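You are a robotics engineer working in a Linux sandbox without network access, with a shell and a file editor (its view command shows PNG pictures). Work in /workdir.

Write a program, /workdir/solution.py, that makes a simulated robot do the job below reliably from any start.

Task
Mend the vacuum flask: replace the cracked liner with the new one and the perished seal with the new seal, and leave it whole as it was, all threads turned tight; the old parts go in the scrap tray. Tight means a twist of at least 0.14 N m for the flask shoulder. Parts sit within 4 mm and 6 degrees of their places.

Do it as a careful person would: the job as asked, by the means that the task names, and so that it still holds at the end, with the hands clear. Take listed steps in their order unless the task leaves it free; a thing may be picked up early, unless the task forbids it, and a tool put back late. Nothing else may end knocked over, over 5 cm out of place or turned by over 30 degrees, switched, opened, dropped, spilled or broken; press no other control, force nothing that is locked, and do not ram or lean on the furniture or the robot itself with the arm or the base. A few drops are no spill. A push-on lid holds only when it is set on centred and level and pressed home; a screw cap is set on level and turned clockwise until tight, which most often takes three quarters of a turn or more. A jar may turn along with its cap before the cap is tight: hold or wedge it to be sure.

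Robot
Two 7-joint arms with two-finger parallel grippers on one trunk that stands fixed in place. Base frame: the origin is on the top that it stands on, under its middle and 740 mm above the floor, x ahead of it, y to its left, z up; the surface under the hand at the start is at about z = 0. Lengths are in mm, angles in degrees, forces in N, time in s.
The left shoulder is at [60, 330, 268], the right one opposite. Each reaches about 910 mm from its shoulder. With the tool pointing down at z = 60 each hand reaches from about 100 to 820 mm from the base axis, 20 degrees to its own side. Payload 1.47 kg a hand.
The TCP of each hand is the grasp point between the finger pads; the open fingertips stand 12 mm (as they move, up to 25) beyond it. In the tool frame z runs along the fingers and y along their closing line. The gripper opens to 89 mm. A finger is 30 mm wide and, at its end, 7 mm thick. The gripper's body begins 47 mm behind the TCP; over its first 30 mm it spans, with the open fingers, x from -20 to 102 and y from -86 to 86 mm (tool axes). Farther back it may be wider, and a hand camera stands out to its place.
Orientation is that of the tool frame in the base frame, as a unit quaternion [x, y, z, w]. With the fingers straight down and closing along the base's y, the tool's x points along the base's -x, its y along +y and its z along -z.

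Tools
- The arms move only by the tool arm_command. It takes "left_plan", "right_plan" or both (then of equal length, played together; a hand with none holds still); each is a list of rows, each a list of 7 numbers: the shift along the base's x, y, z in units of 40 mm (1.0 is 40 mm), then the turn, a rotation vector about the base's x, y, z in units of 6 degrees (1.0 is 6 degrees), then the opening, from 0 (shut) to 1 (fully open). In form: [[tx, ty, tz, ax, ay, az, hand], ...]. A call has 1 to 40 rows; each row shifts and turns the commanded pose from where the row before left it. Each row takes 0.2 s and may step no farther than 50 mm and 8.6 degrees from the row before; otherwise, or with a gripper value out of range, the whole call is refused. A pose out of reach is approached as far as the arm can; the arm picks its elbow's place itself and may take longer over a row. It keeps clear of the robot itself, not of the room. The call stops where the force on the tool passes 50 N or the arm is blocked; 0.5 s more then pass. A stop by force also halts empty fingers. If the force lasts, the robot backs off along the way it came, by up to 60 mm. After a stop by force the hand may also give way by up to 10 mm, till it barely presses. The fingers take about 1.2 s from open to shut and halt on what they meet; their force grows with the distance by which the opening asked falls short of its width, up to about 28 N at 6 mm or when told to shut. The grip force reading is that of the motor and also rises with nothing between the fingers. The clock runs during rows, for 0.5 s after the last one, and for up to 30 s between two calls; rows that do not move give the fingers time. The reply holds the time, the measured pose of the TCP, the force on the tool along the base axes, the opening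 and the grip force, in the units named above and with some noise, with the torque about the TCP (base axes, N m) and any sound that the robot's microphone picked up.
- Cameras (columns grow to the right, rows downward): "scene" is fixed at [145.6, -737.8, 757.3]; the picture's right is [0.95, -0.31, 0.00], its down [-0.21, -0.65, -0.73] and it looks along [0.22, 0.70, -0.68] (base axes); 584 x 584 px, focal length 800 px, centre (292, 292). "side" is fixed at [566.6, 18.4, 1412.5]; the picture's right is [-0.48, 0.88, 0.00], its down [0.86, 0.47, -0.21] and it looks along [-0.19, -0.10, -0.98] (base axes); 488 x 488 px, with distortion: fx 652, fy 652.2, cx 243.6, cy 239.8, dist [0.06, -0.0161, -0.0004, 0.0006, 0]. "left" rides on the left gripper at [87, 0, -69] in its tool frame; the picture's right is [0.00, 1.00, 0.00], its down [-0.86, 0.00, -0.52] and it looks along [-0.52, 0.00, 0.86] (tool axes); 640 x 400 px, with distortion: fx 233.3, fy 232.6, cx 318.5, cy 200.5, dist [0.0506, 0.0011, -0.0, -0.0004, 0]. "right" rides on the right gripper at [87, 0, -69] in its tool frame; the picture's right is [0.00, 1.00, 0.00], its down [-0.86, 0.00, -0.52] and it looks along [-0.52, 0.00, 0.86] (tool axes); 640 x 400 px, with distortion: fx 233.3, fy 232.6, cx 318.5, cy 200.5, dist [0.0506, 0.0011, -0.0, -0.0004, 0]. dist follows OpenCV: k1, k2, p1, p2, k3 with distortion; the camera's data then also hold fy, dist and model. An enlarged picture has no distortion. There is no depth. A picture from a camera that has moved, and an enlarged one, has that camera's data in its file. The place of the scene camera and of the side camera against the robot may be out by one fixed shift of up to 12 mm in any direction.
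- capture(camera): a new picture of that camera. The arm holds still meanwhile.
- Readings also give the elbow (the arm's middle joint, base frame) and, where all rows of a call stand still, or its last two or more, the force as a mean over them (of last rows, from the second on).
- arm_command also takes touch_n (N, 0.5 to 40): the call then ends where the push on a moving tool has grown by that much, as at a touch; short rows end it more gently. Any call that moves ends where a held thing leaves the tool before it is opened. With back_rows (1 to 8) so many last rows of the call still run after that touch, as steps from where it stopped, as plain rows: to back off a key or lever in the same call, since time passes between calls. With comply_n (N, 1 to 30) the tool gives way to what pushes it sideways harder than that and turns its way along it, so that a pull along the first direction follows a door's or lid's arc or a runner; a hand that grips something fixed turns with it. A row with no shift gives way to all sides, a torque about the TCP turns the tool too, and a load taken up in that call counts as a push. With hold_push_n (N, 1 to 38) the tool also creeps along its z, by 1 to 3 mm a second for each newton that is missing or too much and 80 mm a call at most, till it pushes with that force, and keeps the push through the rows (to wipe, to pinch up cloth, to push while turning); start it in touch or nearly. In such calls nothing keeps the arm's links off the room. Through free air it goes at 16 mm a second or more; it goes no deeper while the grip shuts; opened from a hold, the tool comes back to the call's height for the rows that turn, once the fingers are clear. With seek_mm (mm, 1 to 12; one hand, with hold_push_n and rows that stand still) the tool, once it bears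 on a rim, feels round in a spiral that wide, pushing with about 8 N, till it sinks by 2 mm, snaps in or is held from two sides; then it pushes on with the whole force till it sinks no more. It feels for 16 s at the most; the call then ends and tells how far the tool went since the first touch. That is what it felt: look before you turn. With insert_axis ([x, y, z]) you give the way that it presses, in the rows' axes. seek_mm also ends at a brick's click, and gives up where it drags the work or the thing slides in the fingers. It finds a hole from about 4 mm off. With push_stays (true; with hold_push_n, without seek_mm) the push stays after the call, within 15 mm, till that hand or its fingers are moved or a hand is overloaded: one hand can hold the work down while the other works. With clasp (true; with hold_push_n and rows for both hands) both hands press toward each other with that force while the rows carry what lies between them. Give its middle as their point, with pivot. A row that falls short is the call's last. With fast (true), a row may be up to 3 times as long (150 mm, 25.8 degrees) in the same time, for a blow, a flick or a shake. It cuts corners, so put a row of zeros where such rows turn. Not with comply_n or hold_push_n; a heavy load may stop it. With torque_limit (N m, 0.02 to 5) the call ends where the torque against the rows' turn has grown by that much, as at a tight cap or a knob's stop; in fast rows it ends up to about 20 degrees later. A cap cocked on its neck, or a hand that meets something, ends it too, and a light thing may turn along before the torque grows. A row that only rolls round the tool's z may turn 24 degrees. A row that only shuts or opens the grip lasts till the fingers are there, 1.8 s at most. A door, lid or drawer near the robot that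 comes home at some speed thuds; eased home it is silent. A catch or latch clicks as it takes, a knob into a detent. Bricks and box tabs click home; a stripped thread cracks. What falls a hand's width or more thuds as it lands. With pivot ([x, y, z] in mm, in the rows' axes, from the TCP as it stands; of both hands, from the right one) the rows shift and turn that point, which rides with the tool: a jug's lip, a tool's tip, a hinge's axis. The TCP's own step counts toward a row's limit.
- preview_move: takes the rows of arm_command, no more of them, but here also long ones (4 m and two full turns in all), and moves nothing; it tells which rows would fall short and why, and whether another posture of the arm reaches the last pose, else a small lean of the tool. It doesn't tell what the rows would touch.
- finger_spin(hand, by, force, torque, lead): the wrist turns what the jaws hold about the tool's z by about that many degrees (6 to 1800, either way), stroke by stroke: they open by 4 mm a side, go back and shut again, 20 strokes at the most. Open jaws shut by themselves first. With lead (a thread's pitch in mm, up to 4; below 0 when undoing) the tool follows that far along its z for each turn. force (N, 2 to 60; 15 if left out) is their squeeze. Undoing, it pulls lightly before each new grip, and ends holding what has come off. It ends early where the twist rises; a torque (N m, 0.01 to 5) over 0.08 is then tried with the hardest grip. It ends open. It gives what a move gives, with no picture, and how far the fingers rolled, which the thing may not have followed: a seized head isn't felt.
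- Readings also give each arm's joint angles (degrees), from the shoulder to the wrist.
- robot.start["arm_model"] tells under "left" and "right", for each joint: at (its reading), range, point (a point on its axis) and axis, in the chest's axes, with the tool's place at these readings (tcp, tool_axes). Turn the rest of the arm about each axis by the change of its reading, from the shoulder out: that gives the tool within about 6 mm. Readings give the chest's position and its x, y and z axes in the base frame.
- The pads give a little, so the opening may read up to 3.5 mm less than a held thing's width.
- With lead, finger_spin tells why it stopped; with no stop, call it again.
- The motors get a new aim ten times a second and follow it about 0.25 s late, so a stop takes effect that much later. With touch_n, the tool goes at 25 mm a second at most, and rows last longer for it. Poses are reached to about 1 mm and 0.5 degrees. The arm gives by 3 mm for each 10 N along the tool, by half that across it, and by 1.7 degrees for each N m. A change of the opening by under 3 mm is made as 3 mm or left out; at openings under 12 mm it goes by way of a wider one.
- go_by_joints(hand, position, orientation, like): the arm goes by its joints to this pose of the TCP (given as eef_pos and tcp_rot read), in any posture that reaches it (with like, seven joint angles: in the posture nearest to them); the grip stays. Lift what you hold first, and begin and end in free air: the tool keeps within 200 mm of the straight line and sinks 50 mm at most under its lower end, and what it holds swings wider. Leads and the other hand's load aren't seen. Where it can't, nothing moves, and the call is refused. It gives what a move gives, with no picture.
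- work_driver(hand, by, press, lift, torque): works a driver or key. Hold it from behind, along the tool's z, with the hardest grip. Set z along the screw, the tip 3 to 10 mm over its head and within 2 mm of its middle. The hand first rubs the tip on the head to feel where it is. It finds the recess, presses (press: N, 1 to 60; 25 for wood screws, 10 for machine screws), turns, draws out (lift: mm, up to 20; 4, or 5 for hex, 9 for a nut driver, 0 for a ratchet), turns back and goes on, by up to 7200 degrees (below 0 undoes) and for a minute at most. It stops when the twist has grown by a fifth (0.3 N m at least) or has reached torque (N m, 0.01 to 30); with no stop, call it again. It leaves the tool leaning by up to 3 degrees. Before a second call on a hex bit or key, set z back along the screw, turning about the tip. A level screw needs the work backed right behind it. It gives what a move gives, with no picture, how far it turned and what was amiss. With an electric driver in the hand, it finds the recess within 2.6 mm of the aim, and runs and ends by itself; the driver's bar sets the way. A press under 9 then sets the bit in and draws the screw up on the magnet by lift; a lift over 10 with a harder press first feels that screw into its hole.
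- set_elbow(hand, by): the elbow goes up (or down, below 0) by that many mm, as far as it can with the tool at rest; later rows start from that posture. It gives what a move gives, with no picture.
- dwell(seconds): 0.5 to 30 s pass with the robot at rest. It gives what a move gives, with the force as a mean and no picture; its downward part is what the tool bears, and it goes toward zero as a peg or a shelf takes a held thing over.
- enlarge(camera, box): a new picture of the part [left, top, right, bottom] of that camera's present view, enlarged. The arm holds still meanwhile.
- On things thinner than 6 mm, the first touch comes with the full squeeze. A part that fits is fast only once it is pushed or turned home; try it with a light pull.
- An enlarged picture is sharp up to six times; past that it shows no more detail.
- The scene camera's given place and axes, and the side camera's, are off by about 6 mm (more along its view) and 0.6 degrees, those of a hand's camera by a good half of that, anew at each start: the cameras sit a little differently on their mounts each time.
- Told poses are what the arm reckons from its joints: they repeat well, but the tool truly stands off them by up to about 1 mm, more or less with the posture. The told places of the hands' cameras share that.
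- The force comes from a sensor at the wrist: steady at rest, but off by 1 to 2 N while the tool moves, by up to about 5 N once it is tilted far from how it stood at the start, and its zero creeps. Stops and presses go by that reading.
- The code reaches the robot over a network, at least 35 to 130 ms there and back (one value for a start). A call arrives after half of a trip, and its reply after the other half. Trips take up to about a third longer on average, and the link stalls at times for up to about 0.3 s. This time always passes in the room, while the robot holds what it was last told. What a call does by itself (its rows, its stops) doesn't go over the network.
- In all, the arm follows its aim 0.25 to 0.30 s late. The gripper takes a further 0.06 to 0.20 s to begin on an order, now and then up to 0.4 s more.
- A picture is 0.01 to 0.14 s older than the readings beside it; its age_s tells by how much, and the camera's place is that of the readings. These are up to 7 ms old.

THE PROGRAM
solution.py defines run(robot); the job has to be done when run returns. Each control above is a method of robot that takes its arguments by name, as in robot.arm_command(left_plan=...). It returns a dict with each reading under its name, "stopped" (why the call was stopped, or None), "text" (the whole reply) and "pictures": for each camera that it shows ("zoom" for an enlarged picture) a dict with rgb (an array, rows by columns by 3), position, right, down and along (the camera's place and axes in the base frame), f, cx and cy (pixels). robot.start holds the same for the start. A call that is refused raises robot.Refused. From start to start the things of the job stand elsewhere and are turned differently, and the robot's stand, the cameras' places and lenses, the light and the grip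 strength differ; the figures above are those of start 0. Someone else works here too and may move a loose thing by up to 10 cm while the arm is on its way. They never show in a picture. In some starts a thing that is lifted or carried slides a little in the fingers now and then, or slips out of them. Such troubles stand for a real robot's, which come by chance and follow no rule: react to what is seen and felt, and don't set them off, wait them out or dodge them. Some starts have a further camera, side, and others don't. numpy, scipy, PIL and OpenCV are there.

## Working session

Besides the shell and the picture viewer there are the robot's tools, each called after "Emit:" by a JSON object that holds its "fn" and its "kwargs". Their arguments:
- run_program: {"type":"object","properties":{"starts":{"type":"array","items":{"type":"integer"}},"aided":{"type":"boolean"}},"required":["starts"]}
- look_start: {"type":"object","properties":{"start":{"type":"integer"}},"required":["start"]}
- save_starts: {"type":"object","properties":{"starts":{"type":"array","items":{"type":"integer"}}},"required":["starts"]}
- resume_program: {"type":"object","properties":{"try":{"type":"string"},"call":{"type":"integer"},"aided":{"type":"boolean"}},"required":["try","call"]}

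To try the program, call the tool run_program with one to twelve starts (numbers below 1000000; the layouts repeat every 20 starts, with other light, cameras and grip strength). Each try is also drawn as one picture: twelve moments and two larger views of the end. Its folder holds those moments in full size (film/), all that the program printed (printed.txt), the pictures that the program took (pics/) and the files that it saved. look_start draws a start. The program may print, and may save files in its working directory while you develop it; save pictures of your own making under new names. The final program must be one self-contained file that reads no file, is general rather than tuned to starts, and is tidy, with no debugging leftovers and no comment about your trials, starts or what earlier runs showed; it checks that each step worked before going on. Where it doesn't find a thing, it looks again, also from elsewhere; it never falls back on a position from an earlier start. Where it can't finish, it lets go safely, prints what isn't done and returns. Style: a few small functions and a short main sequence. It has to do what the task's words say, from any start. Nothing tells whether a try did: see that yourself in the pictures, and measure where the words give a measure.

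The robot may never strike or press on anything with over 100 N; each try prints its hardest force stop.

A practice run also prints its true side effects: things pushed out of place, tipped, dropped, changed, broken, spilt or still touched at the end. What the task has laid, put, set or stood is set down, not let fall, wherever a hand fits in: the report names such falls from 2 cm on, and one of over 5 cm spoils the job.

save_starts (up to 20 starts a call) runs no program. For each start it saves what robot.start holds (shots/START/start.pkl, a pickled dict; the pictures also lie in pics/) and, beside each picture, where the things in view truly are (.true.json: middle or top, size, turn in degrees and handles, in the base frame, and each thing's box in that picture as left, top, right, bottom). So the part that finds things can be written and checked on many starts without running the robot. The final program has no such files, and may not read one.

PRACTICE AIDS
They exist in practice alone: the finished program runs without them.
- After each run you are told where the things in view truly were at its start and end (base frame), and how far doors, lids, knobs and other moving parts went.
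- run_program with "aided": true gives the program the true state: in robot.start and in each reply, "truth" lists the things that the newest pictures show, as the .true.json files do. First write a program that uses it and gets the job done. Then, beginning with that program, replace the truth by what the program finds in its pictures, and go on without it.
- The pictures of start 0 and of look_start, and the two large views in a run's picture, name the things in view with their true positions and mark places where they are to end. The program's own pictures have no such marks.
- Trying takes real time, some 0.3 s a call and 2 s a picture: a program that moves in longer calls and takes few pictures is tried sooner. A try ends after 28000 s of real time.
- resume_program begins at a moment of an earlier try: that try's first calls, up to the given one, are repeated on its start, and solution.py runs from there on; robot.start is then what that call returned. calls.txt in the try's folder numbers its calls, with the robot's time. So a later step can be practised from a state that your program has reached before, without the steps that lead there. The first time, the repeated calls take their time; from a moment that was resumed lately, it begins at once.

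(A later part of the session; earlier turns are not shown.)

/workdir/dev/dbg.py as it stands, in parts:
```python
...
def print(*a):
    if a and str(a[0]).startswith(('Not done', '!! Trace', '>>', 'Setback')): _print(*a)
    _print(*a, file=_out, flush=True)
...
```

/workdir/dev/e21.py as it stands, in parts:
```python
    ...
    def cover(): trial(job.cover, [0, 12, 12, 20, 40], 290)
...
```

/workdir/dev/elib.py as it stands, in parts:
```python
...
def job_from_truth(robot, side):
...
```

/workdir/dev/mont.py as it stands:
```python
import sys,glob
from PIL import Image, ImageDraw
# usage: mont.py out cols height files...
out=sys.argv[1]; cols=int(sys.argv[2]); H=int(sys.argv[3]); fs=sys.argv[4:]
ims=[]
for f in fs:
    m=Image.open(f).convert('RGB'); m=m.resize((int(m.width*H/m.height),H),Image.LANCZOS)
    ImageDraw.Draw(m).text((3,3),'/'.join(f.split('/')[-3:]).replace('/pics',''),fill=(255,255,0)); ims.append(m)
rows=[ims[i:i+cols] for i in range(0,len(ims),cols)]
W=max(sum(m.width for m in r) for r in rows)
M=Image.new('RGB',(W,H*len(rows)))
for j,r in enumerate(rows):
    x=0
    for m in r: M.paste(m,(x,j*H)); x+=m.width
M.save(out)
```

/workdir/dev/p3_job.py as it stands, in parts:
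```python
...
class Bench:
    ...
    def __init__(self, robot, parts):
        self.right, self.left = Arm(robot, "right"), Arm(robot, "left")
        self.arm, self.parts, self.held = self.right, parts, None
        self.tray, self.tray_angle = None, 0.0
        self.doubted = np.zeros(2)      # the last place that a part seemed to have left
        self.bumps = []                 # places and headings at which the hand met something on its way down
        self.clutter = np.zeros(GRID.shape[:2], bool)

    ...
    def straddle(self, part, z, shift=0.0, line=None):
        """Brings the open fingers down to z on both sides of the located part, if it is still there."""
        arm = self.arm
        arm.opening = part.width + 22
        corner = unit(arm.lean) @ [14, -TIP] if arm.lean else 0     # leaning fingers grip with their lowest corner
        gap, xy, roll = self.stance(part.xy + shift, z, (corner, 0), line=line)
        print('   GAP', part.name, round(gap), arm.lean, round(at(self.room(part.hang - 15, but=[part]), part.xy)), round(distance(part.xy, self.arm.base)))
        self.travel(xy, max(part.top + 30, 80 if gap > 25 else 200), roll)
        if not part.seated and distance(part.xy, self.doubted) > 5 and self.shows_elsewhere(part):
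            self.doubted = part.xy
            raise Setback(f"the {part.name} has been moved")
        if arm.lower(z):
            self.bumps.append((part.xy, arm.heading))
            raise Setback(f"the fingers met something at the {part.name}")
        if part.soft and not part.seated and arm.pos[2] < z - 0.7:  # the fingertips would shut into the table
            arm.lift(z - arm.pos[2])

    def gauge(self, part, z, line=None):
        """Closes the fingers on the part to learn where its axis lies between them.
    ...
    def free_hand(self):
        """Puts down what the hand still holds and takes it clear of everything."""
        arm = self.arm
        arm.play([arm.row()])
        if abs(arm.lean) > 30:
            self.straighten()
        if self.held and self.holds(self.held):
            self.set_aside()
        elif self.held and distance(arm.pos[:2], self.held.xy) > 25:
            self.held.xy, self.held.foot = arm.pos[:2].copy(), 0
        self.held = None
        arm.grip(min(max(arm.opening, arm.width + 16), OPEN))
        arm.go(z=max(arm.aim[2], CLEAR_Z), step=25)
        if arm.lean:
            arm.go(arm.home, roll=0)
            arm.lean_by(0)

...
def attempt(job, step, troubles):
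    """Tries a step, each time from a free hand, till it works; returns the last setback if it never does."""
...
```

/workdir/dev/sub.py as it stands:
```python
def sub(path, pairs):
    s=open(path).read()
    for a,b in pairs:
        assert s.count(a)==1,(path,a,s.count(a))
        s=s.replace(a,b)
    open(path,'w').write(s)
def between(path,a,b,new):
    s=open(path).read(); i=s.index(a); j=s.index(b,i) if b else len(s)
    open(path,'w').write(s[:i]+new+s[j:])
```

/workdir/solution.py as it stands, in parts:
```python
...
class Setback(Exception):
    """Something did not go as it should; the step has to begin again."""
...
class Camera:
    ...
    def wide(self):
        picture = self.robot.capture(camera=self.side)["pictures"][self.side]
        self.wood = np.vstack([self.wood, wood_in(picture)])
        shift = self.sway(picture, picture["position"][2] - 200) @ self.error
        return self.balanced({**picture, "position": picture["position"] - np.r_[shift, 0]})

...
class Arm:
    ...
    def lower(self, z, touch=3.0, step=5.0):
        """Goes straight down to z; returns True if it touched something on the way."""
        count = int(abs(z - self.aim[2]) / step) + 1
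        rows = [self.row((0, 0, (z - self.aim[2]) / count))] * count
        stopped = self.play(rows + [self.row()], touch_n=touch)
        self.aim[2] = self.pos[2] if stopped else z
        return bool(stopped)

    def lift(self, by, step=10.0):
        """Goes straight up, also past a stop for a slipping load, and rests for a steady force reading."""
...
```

```bash
cd /workdir; R=runs/084_start154; python dev/mont.py /tmp/m154.png 4 320 $R/pics/046_zoom.png $R/pics/049_zoom.png $R/pics/092_zoom.png $R/pics/094_zoom.png $R/pics/106_zoom.png $R/pics/108_zoom.png $R/film/07_167s.png $R/film/10_285s.png; cat dev/dbg.py; cat dev/b.sh dev/x.sh; ls dev; sed -n 1,60p $R/calls.txt | cut -c1-100 | tail -32
```

```text
import pickle as _pk, time as _time
_run = run
_out = open('log.txt', 'w'); _print = print
def print(*a):
    if a and str(a[0]).startswith(('Not done', '!! Trace', '>>', 'Setback')): _print(*a)
    _print(*a, file=_out, flush=True)
import sys as _sys
def _where():
    f = _sys._getframe(2); names = []; part = ''
    while f:
        if f.f_code.co_name in ('locate', 'confirm', 'straddle', 'look_round', 'find_the_parts', 'scrap', 'fetch'): names.append(f.f_code.co_name)
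        if not part and 'part' in f.f_locals and hasattr(f.f_locals['part'], 'name'): part = f.f_locals['part'].name
        f = f.f_back
    return (names[0] if names else '') + ':' + part
_peak = peak; _last = [None]; _spy = [None]
def peak(score, grid):
    r = _peak(score, grid); _last[0] = r
    who = _sys._getframe(1).f_code.co_name
    if who in ('sight', 'straddle', 'search', 'parking_spot'): print('   PEAK', who, r[0], round(float(r[1]), 2))
    return r
def _true(part):
    t = _spy[0].T.get(part.name)
    if t is None: return None
    return np.array(t['centre'][:2]) - (25.3 * unit(t['yaw']) if part.name == 'flask body' else 0)
if 'Bench' in globals():
    _locate = Bench.locate; _ft = find_tray
    def locate_(self, part):
        _locate(self, part); t = _true(part)
        print('   LOCATED', part.name, np.round(part.xy, 2).tolist(), 'err', None if t is None else part.xy - t, 'cam', np.round(self.arm.camera.error, 2).tolist())
    Bench.locate = locate_
    _sight = Camera.sight
    def sight_(self, part):
        r = _sight(self, part)
        if r: print('   SIGHT', part.name, np.round(self.place(r), 2).tolist(), np.round(r.cant, 2).tolist() if part.soft else '')
        return r
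    Camera.sight = sight_
    def find_tray(p, near=None):
        r = _ft(p, near); print('   TRAY', r, round(float(_last[0][1]), 2), _spy[0].tray); return r
class _Spy:
    def __init__(s, robot):
        s._r = robot; s.start = dict(robot.start); s.start.setdefault('arm_model', {'left': {'point': [[60., 330., 0]]}, 'right': {'point': [[60., -330., 0]]}}); s.Refused = robot.Refused; s.T = {}; s.tray = None; s.now = set(); s.tag = ''; s.log = []; s.n = 0; s.t0 = _time.time()
        s._truth(robot.start); s.last = robot.start; _spy[0] = s
        s.start['pictures'] = dict(s.start.get('pictures') or {})
        for h in ('left', 'right'):
            if h not in s.start['pictures'] and h + '_tcp_rot' in s.start:
                R = Rotation.from_quat(s.start[h + '_tcp_rot'])
                s.start['pictures'][h] = dict(position=s.start[h + '_eef_pos'] + R.apply([87, 0, -69]), down=R.apply([-.8554, 0, -.5179]), along=R.apply([-.5179, 0, .8554]), f=233.3, cx=318.5, cy=200.5, right=R.apply([0, 1, 0]), rgb=np.ones((400, 640, 3)) * globals().get('WOODS', {}).get(h, WOOD))
    def _truth(s, r):
        ts = [t for t in r.get('truth') or [] if 'centre' in t]
        for t in r.get('truth') or []:
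            if t['name'] == 'scrap tray' and 'top' in t:
                if s.tray != t['top']: print('      T tray', t['top'], t['yaw'])
                s.tray = t['top']
        s.now = {t['name'] for t in ts}
        for t in ts:
            o = s.T.get(t['name'])
            if o is None or max(abs(a - b) for a, b in zip(o['centre'], t['centre'])) > 1.5 or abs(o['tilt'] - t['tilt']) > 1 or abs(wrap(o['yaw'] - t['yaw'])) > 2:
                print('      T', t['name'], t['centre'], 'yaw', t['yaw'], 'tilt', t['tilt'], t['foot_top_z'])
            s.T[t['name']] = t
    def __getattr__(s, name):
        f = getattr(s._r, name)
        def g(**k):
            try:
                r = f(**k)
            except s.Refused as e:
                print('REFUSED', name, e); raise
            s.n += 1
            h = k.get('hand') or k.get('camera') or ('left' if 'left_plan' in k else 'right')
            if h not in ('left', 'right'): h = 'right'
            opts = {a: b for a, b in k.items() if not a.endswith('_plan') and a not in ('hand', 'camera', 'orientation', 'like', 'position')}
            rows = k.get(h + '_plan')
            if r.get('pictures'):
                p = list(r['pictures'].values())[0]
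                s.tag = _where()
                s.log.append(dict(n=s.n, tag=s.tag, kind=name, side=h, pos=s.last[h + '_eef_pos'], rot=s.last[h + '_tcp_rot'], width=s.last[h + '_width'],
                                  pic={a: b for a, b in p.items() if a != 'rgb'}, truth=r.get('truth')))
                print(f"{s.n:4d} {h[0]} {name} {s.tag}")
                s._truth(r)
            elif h + '_eef_pos' in r:
                s.last = r
                x = Rotation.from_quat(r[h + '_tcp_rot']).apply([1, 0, 0])
                print(f"{s.n:4d} {r['clock']:6.1f} {h[0]} {len(rows) if rows else name} {opts or ''} p={r[h + '_eef_pos']} h={np.degrees(np.arctan2(x[1], x[0])):.0f} F={r.get(h + '_mean force', r[h + '_force'])} M={r[h + '_moment']} w={r[h + '_width']} g={r[h + '_grip_force']} j={[round(v) for v in r[h + '_joint angles']]}" + (' STOP ' + r['stopped'][:110] if r['stopped'] else ''))
            extra = [l for l in r['text'].split('\n') if l.strip() and not l.startswith(('left_', 'right_', 'chest', 'clock', 'left joints', 'right joints', 'stopped in', 'head pan'))]
            if extra and not r.get('pictures'): print('      NOTE', extra)
            return r
        return g
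def run(robot):
    np.set_printoptions(precision=1, suppress=True, linewidth=160)
    spy = _Spy(robot)
    try:
        _run(spy)
    except BaseException:
        import traceback; print('!! Trace', traceback.format_exc()[-500:])
    finally:
        _pk.dump(spy.log, open('log.pkl', 'wb'))
        print('FINAL', {n: (t['centre'], t['yaw'], t['tilt']) for n, t in spy.T.items()})
        print('REAL', round(_time.time() - spy.t0))
#!/bin/bash
cd /workdir; cat dev/p0_head.py dev/p2_see.py dev/p1_arm.py dev/p3_job.py dev/dbg.py > solution.py
#!/bin/bash
cd /workdir; cat dev/p0_head.py dev/p2_see.py dev/p1_arm.py dev/p3_job.py dev/elib.py $1 dev/dbg.py > solution.py
b.sh
data.py
dbg.py
e1.py
e10.py
e11.py
e12.py
e14.py
e15.py
e16.py
e17.py
e18.py
e19.py
e2.py
e20.py
e21.py
e22.py
e23.py
e24.py
e25.py
e3.py
e4.py
e5.py
e6.py
e7.py
e8.py
e9.py
elib.py
end.py
f.sh
final_v1.py
final_v2.py
final_v3.py
k.sh
kin.py
l.sh
lay.py
lib0.py
mont.py
p0_head.py
p0_v2.py
p1_arm.py
p2_see.py
p2_v2.py
p3_052.py
p3_058.py
p3_job.py
p3_old.py
p3_v2.py
seal_tab.py
show.sh
slides.py
sub.py
t1.py
t10.py
t11.py
t12.py
t13.py
t14.py
t15.py
t16.py
t17.py
t18.py
t19.py
t2.py
t20.py
t21.py
t22.py
t23.py
t24.py
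t25.py
t26.py
t27.py
t28.py
t29.py
t3.py
t30.py
t4.py
t5.py
t6.py
t7.py
t8.py
t9.py
x.sh
29 65.7 s arm_command
30 67.7 s arm_command
31 67.8 s enlarge
32 70.2 s arm_command
33 71.2 s go_by_joints
34 74.3 s arm_command
35 74.4 s enlarge
36 79.8 s arm_command
37 79.8 s enlarge
38 83.3 s arm_command
39 84.5 s arm_command
40 88.2 s arm_command
41 89.9 s arm_command
42 90.9 s arm_command
43 95.0 s arm_command
44 96.9 s arm_command
45 103.3 s arm_command
46 108.0 s arm_command
47 110.2 s arm_command
48 111.9 s arm_command
49 112.9 s arm_command
50 120.0 s arm_command
51 121.9 s arm_command
52 127.1 s arm_command
53 129.4 s arm_command
54 131.1 s arm_command
55 132.1 s arm_command
56 139.2 s arm_command
57 140.8 s arm_command
58 146.8 s arm_command
59 149.1 s arm_command
60 151.0 s arm_command
```

View /tmp/m154.png

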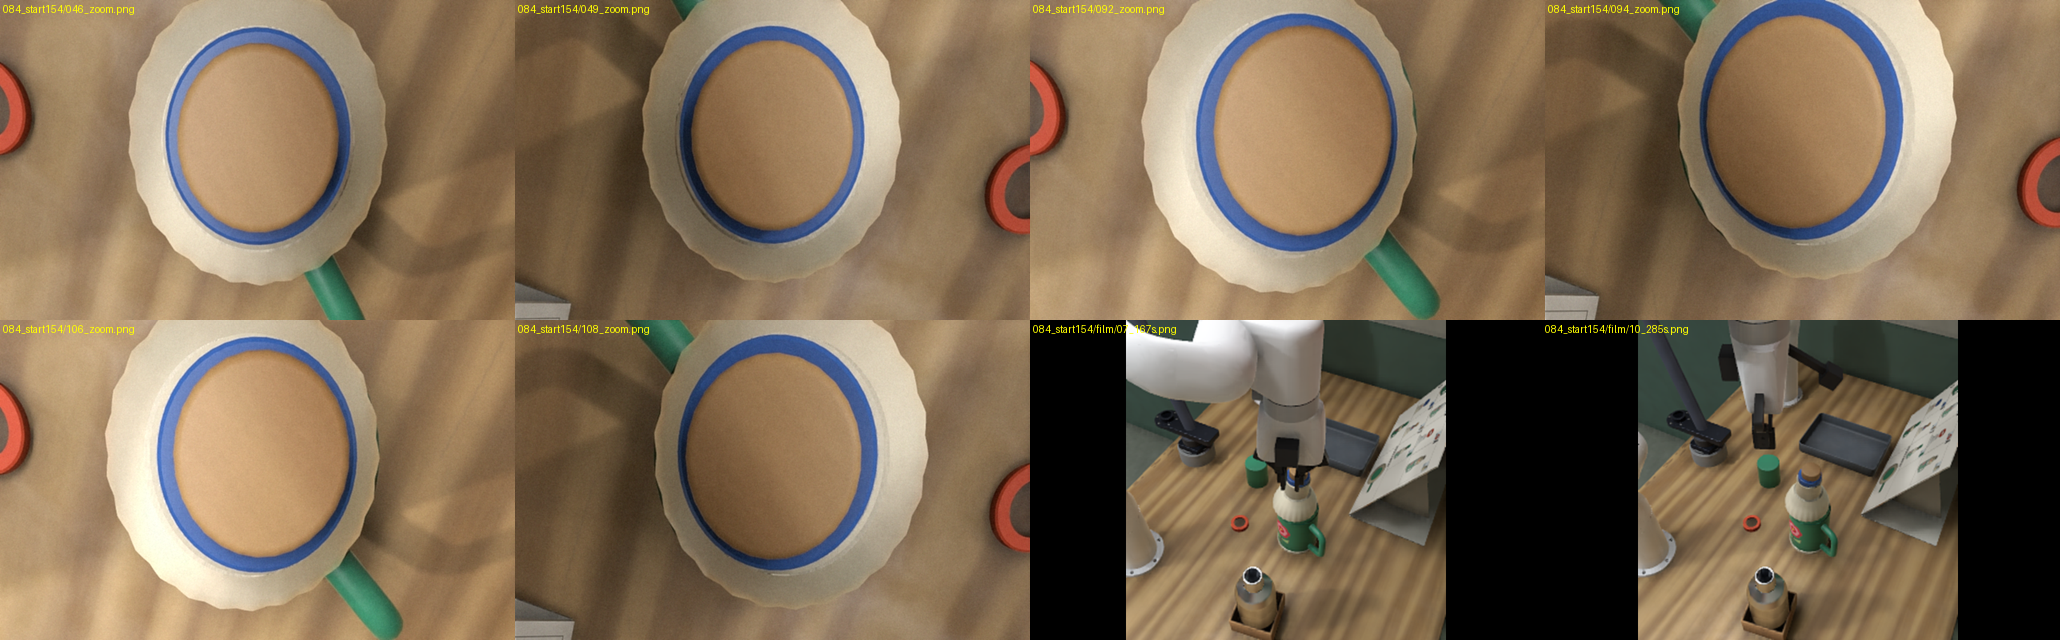

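```bash
cd /workdir; cat dev/p2_see.py
```

```text
def patch(xy, half, cell):
    """A square grid of points round xy."""
    steps = np.arange(-round(half / cell), round(half / cell) + 1) * cell
    return np.stack(np.meshgrid(steps, steps), axis=-1) + xy


def rectify(picture, xy, z):
    """The picture's colours at the points xy of the level plane z, and which of them it shows."""
    ray = np.dstack([xy, np.full(xy.shape[:2], z)]) - picture["position"]
    depth = np.maximum(ray @ picture["along"], 1.0)
    u, v = ray @ picture["right"] / depth, ray @ picture["down"] / depth
    k1, k2 = picture.get("dist", (0.0, 0.0))[:2]
    square = np.minimum(u * u + v * v, 9.0)
    gain = 1 + k1 * square + k2 * square**2
    cols = (picture["cx"] + picture["f"] * u * gain).astype(np.float32)
    rows = (picture["cy"] + picture.get("fy", picture["f"]) * v * gain).astype(np.float32)
    rgb = picture["rgb"].astype(np.float32)
    shown = (cols > 1) & (cols < rgb.shape[1] - 2) & (rows > 1) & (rows < rgb.shape[0] - 2)
    return cv2.remap(rgb, cols, rows, cv2.INTER_LINEAR, borderMode=cv2.BORDER_REPLICATE), shown


def hues(rgb):
    """How much redder and how much bluer than green a colour is."""
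    r, g, b = np.moveaxis(rgb, -1, 0)
    return (r - g) / (r + g + 20), (b - g) / (b + g + 20)


def tinted(rgb, colour):
    """Where a colour-balanced picture has this colour."""
    redder, bluer = hues(rgb)
    return {"green": (redder < -0.04) & (bluer < 0.03), "red": redder > 0.27, "blue": bluer > 0.08,
            "brown": (abs(redder - 0.18) < 0.09) & (bluer > -0.15) & (rgb[..., 1] < 85),
            "wood": (abs(redder - 0.12) < 0.055) & (abs(bluer + 0.15) < 0.075),
            "grey": (abs(redder) < 0.07) & (abs(bluer) < 0.11) | (rgb.max(axis=-1) < 35)}[colour]


def wood_in(picture):
    """Samples of the table's colour: under any colour cast, wood is the warmest large area."""
    rgb, shown = rectify(picture, patch([350, 0], 400, 10.0), 0.0)
    colours = rgb[shown]
    warmth = np.subtract(*hues(colours))
    return colours[warmth > np.percentile(warmth, 90) - 0.1] if shown.any() else colours


def edges(rgb, shown):
    """Edge directions as complex numbers of twice the angle, of size 1 where an edge is clear."""
    smooth = cv2.GaussianBlur(np.log(rgb + 20), (0, 0), 0.8)
    slope = np.gradient(smooth, axis=1) + 1j * np.gradient(smooth, axis=0)
    return shown * (slope**2).sum(axis=-1) / ((abs(slope)**2).sum(axis=-1) + 0.004)


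def likeness(picture, part, grid, uncoloured=0.0):
    """From 0 to 1: how much the picture looks as if the part stood at each point of the grid.
    Uncoloured is what its round edges count for where its colour doesn't show."""
    cell = grid[0, 1, 0] - grid[0, 0, 0]
    rgb, shown = rectify(picture, grid, part.top)
    offset = patch(0, max(*part.rings, part.tint[2]) + 2 * cell, cell) @ [1, 1j]
    rings = sum(np.exp(-((abs(offset) - radius) / cell) ** 2) for radius in part.rings)
    roundness = fftconvolve(edges(rgb, shown), rings * np.exp(-2j * np.angle(offset)) / rings.sum(), "same")
    colour, inner, outer = part.tint
    band = (abs(offset) >= inner) & (abs(offset) <= outer)
    share = fftconvolve(tinted(rgb, colour) * shown, band / band.sum(), "same")
    return np.maximum(roundness.real, 0) * np.clip(2 * share, uncoloured, 1)


def peak(score, grid):
    best = np.unravel_index(np.argmax(score), score.shape)
    return grid[best], score[best]


def axis_of(picture, part, guess):
    """The point near the guess round which the rings of the part's top come out sharpest."""
    radii = np.arange(min(part.rings) - 2.5, max(part.rings) + 2.5, 0.15)
    spokes = radii[:, None] * unit(np.arange(0, 360, 4.0))[:, None]
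    spokes = spokes[rectify(picture, guess + 1.08 * spokes, part.top)[1].all(axis=1)]

    def blur(shift):
        r, g, b = np.log(rectify(picture, guess + shift + spokes, part.top)[0] + 20).mean(axis=0).T
        slopes = ndimage.gaussian_filter1d([3 * (r - g), 3 * (b - g), g], 1.5, order=1, mode="nearest")
        return -np.sum(slopes**2)
    return guess + brute(blur, [(-2, 2)] * 2, Ns=9) if len(spokes) > 30 else guess


def outline(picture, seal, guess):
    """The middle of a seal's outline, and how far its hole is off that: toward the low side, if it is cocked."""
    grid = patch(guess, 30, 0.25)
    redder, out = hues(cv2.GaussianBlur(rectify(picture, grid, seal.top)[0], (0, 0), 1.5))[0], distance(grid, guess)
    level = 0.75 * np.percentile(redder[abs(out - 18) < 2], 60)
    ring = ndimage.binary_opening((redder > level) & (out < 28), np.ones((7, 7)))
    whole = ndimage.binary_fill_holes(ring)
    if not (whole & ~ring).any():
        return guess, np.zeros(2)
    middle = grid[whole].mean(axis=0)
    return middle, grid[whole & ~ring].mean(axis=0) - middle


def shows_underside(picture, seal, xy):
    """A seal that lies upside down shows its flange as a dark band inside its wall."""
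    circles = xy + np.multiply.outer([16.5, 20.0], unit(np.arange(0, 360, 4.0)))
    flange, wall = np.median(rectify(picture, circles, seal.top)[0][..., 0], axis=1)
    print('   UNDERSIDE', round(flange / wall, 2))
    return flange < 0.85 * wall


def lip_shift(first, second, liner):
    """How far the liner's lip has moved from one close picture to the other."""
    grid = patch(liner.xy, 30, 0.5)
    middle = peak(likeness(first, liner, grid, uncoloured=1.0), grid)[0]
    spokes = middle + np.linspace(12, 16.5, 30)[:, None] * unit(np.arange(0, 360, 3.0))[:, None]

    def lip(picture, shift):
        grey = np.log(rectify(picture, spokes + shift, liner.top)[0].sum(axis=-1) + 60)
        return ndimage.gaussian_filter1d(grey, 1.5, order=1, mode="nearest").ravel()
    before = lip(first, 0)
    return brute(lambda shift: -np.corrcoef(before, lip(second, shift))[0, 1], [(-3, 3)] * 2, Ns=13)


def find_tray(pictures, near=None):
    """Middle and direction of the dark grey rectangle that stands out most from the table."""
    votes, views = np.zeros((2, *GRID.shape[:2]))
    for picture in pictures:
        rgb, shown = rectify(picture, GRID, 20.0)
        votes += shown & tinted(rgb, "grey") & (abs(rgb[..., 1] - 75) < 45)
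        views += shown
    found, possible = [], distance(GRID, [350, 0]) < 450 if near is None else distance(GRID, near) < 150
    for angle in range(0, 180, 5):
        outside = np.max(abs(patch(0, 170, CELL) @ frame(angle).T) - TRAY, axis=-1)
        inside, round_it = outside < 0, (outside >= 0) & (outside < 25)
        shape = inside / inside.sum() - round_it / round_it.sum()
        found.append((*peak(fftconvolve(votes / np.maximum(views, 1), shape, "same") * possible, GRID), angle))
    xy, score, angle = max(found, key=lambda tray: tray[1])
    if score < 0.45:
        raise Setback("the scrap tray was not found")
    return xy, angle


def bare_table(pictures):
    """The cells of GRID in which any of the pictures shows the table's wood."""
    plans = [rectify(picture, GRID, 0.0) for picture in pictures]
    woods = [ndimage.binary_opening(shown & tinted(rgb, "wood"), np.ones((3, 3))) for rgb, shown in plans]
    return np.any(woods, axis=0)


class Camera:
    """A hand's camera. It takes its colour balance from the table's wood, and it learns how far it is
    off its told place from seeing one point at two headings."""

    def __init__(self, robot, side, pos, rot):
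        self.robot, self.side = robot, side
        told = robot.start["pictures"][side]
        self.wood = [WOOD]          # samples of the table as this camera sees it
        self.ahead, _, self.above = rot.inv().apply(told["position"] - pos) * [1, -1, -1]
        self.plumb_box = self.box(told, rot.apply([0, 0, 1]), 96, 60)
        self.finger_box = self.box(told, pos + rot.apply([0, 0, 6]) - told["position"], 56, 45)
        self.error = np.zeros(4)    # ahead and left at 200 mm under the camera, and their growth per 100 mm
        self.terms, self.gaps = np.diag([0.03, 0.03, 1.0, 1.0]), np.zeros(4)

    @staticmethod
    def box(picture, ray, wide, high):
        """The part of the picture round a ray in its middle plane."""
        row = picture["cy"] + picture["f"] * (ray @ picture["down"]) / (ray @ picture["along"])
        return [int(picture["cx"] - wide), max(int(row - high), 0), int(picture["cx"] + wide), int(row + high)]

    @staticmethod
    def sway(picture, z):
        """The matrix that turns the camera's error into the shift of what it sees at height z."""
        turn = frame(angle_of(-picture["along"])).T
        return np.hstack([turn, turn * (picture["position"][2] - z - 200) / 100])

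    def balanced(self, picture):
        return {**picture, "rgb": picture["rgb"] * WOOD / np.median(self.wood, axis=0)}

    def wide(self):
        picture = self.robot.capture(camera=self.side)["pictures"][self.side]
        self.wood = np.vstack([self.wood, wood_in(picture)])
        shift = self.sway(picture, picture["position"][2] - 200) @ self.error
        return self.balanced({**picture, "position": picture["position"] - np.r_[shift, 0]})

    def zoom(self, box):
        return self.balanced(self.robot.enlarge(camera=self.side, box=box)["pictures"]["zoom"])

    def sight(self, part):
        """The part as seen straight under the camera; None if it isn't there."""
        picture = self.zoom(self.plumb_box)
        grid = patch(part.xy, max(part.rings) + 25, 0.6)
        xy, score = peak(likeness(picture, part, grid), grid)
        if score < 0.2:
            return None
        middle, cant = outline(picture, part, xy) if part.soft and part.seated else (xy, np.zeros(2))
        xy = middle if np.hypot(*cant) > STEEP else axis_of(picture, part, xy)
        upturned = part.soft and not part.seated and shows_underside(picture, part, xy)
        return Sighting(xy, self.sway(picture, part.top), cant, upturned)

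    def place(self, sighting):
        return sighting.xy - sighting.sway @ self.error

    def learn(self, first, second):
        """Takes in two sightings of one thing; a pair that disagrees with the rest counts for little."""
        if distance(self.place(first), self.place(second)) < 25:
            self.terms = np.vstack([self.terms, first.sway - second.sway])
            self.gaps = np.r_[self.gaps, first.xy - second.xy]
            self.error = least_squares(lambda error: self.terms @ error - self.gaps, self.error, loss="soft_l1").x
```

```bash
cd /workdir; cat dev/elib.py; echo ------; cat dev/e25.py; echo ------; cat dev/e24.py; cat dev/f.sh
```

```text
def proj(p, X):
    r = np.array(X, float) - p['position']; d = r @ p['along']
    return p['cx'] + p['f'] * (r @ p['right']) / d, p['cy'] + p['f'] * (r @ p['down']) / d
_scene = [None]
def side_peek(robot, at, half=45):
    if _scene[0] is None: _scene[0] = robot.capture(camera='scene')['pictures']['scene']
    u, v = proj(_scene[0], at)
    robot.enlarge(camera='scene', box=[int(u - half), int(v - half * .8), int(u + half), int(v + half * .8)])
def zoom_under(robot, arm, depth, half=56):
    """enlarged picture of the tool axis at this depth under the TCP"""
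    d = np.array([-87, 0, 69 + depth]); v = 200.5 + 232.6 * (d @ [-.8554, 0, -.5179]) / (d @ [-.5179, 0, .8554])
    return arm.camera.balanced(robot.enlarge(camera=arm.side, box=[319 - half, int(v - half * .8), 319 + half, int(v + half * .8)])['pictures']['zoom'])
def tr(robot, arm, name):
    robot.enlarge(camera=arm.side, box=[246, 215, 390, 340]); t = robot.T.get(name)
    return f"{t['centre']} t{t['tilt']}"
def st(arm): return f"z{arm.pos[2]:.0f} w{arm.width} g{arm.squeeze} F{arm.push:.1f}"
def job_from_truth(robot, side):
    job = Job(robot); job.arm = getattr(job, side); arm = job.arm; arm.opening = arm.width
    for c in ('scene', side): robot.capture(camera=c)
    for p in job.parts:
        t = robot.T.get(p.name)
        if t: p.xy = _true(p); p.foot = t['foot_top_z'][0]
    if 'cork stopper' in robot.T: job.shoulder.foot = robot.T['cork stopper']['foot_top_z'][1] - 113
    if robot.tray: job.tray = np.array(robot.tray[:2], float)
    return job
------


def run(robot):
    job, troubles = Job(robot), (Setback, robot.Refused)
    for step in [job.find_the_parts, job.take_the_cover_off]:
        if attempt(job, step, troubles): return print('Not done', step.__name__)
    seal, cover = job.new_seal, job.cover; out = []
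    def spoil():
        job.use_arm_for(seal.xy, cover.xy); job.get_at(seal)
        if not seal.upturned: job.turn_over(seal)
        job.locate(seal)
    attempt(job, spoil, troubles)
    arm = job.arm
    def trial(kind):
        job.locate(seal); job.pick(seal)
        job.set_down(cover.xy + np.random.uniform(-1, 1, 2), cover.top, cover.top, np.random.uniform(-80, 80))
        if kind == 'S':
            for w in (28, 36, 44): arm.grip(w)
        if kind == 'U':
            arm.go(z=arm.aim[2] + 3)
        job.let_go(cover.top)
        robot.capture(camera=arm.side); t = robot.T['new seal']
        out.append(kind + ('' if t['centre'][2] == 78 and t['tilt'] > 175 else f"!{t['centre'][2]},{t['tilt']}") + f"{distance(t['centre'][:2], seal.xy):.0f}")
        return t['centre'][2] == 78 and t['tilt'] > 175
    for kind in 'S' * 8 + 'U' * 5 + 'O' * 5:
        try:
            if not trial(kind): break
        except troubles as e: out.append(str(e)[:40]); job.free_hand()
    print('>>', job.arm.side, *out)
    job.free_hand()
------


def run(robot):
    job, troubles = Job(robot), (Setback, robot.Refused)
    seal = job.new_seal
    def spoil():
        job.use_arm_for(seal.xy, job.body.xy); job.get_at(seal)
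        if not seal.upturned: job.turn_over(seal)
        robot.capture(camera=job.arm.side); print('>>', job.arm.side, 'tilt', robot.T['new seal']['tilt'])
    steps = [job.find_the_parts, job.take_the_cover_off, job.unscrew_the_shoulder, job.scrap_the_seal,
             job.scrap_the_liner, job.fit_the_liner, spoil, job.fit_the_seal, job.screw_the_shoulder_on, job.put_the_cover_on]
    for step in steps:
        print('STEP', step.__name__)
        if attempt(job, step, troubles):
            print('Not done', step.__name__); break
    attempt(job, job.free_hand, troubles)
#!/bin/bash
# tidy build: no dbg, no development prints
cd /workdir; { cat dev/p0_head.py dev/p2_see.py; printf '\n\n'; cat dev/p1_arm.py dev/p3_job.py; } | grep -v "^ *print('" > solution.py
python3 -m pyflakes solution.py 2>/dev/null; python3 -c "import ast;ast.parse(open('/workdir/solution.py').read())"; grep -n "print" solution.py; wc -l solution.py
```

```bash
cd /workdir; cp dev/p3_job.py dev/p3_v3.py
python - <<'E'
import sys; sys.path.insert(0,'dev')
from sub import sub
sub('dev/p3_job.py', [
('''        if arm.lower(z):
            self.bumps.append((part.xy, arm.heading))
            raise Setback(f"the fingers met something at the {part.name}")
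''','''        if arm.lower(z):
            print('   BUMP', part.name, round(arm.pos[2] - z, 1))
            if part is self.fallen and arm.pos[2] < z + 25:     # it may have come to rest too high
                return arm.lift(3)
            self.bumps.append((part.xy, arm.heading))
            raise Setback(f"the fingers met something at the {part.name}")
'''),
('''        self.doubted = np.zeros(2) ''','''        self.fallen = None              # the part that last slipped out right over its place
        self.doubted = np.zeros(2) '''),
('''            self.held.xy, self.held.foot = arm.pos[:2].copy(), 0
        self.held = None
''','''            self.held.xy, self.held.foot = arm.pos[:2].copy(), 0
        elif self.held and self.held.seated and not self.held.soft:
            self.fallen = self.held
        self.held = None
'''),
])
E
cat > dev/e26.py <<'E'


def run(robot):
    troubles = (Setback, robot.Refused)
    job = job_from_truth(robot, 'right'); job.arm.camera.wide()
    axis = job.body.xy
    for p in (job.body, job.old_liner, job.old_seal, job.shoulder): p.xy, p.foot = axis, p.seat
    job.cover.foot, job.new_seal.foot, job.new_liner.foot = 0, 0, 4
    job.carton.foot = 0
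    job.undone, job.fallen = 760.0, job.shoulder
    steps = [job.unscrew_the_shoulder, job.scrap_the_seal,
             job.scrap_the_liner, job.fit_the_liner, job.fit_the_seal, job.screw_the_shoulder_on, job.put_the_cover_on]
    for step in steps:
        print('STEP', step.__name__)
        if attempt(job, step, troubles):
            print('Not done', step.__name__); break
    attempt(job, job.free_hand, troubles)
E
dev/x.sh dev/e26.py
```

```text
(no output)
```

Emit:
{"fn": "resume_program", "kwargs": {"try": "084_start154", "call": 66, "aided": true}}

```text
start 154: the program ran to its end; ended at 917 s after 387 calls; force stops 0; side effects: none; picture: runs/085_start154/film.png
truly, at the start (base frame, mm): flask body middle [395.0, -136.0, 68.0], turned -39.0 degrees; new liner middle [391.0, -330.0, 96.0], turned -80.0 degrees; new seal middle [233.0, -150.0, 6.0], turned -101.0 degrees; flask cover middle [375.0, -120.0, 207.0], turned -39.0 degrees; flask shoulder middle [375.0, -120.0, 166.0], turned -39.0 degrees; scrap tray top [333.0, 200.0, 4.0], turned 90.0 degrees; flask leaflet middle [560.0, 206.0, 133.0], turned -90.0 degrees; liner carton middle [391.0, -330.0, 25.0], turned -80.0 degrees; scrap tray middle [333.0, 200.0, 18.0], turned -90.0 degrees
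truly, at the end (base frame, mm): flask body middle [411.0, -56.0, 68.0], turned 38.0 degrees; new liner middle [391.0, -72.0, 103.0], turned -145.0 degrees; new seal middle [391.0, -72.0, 192.0], turned -145.0 degrees; flask cover middle [391.0, -72.0, 207.0], turned 131.0 degrees; flask shoulder middle [391.0, -71.0, 166.0], turned -159.0 degrees; cracked liner middle [292.0, 205.0, 97.0], turned 46.0 degrees; perished seal middle [381.0, 206.0, 10.0], turned 45.0 degrees; scrap tray top [333.0, 200.0, 4.0], turned 90.0 degrees; liner carton middle [391.0, -330.0, 25.0], turned -80.0 degrees
Setback: the flask shoulder is not in the hand.
```

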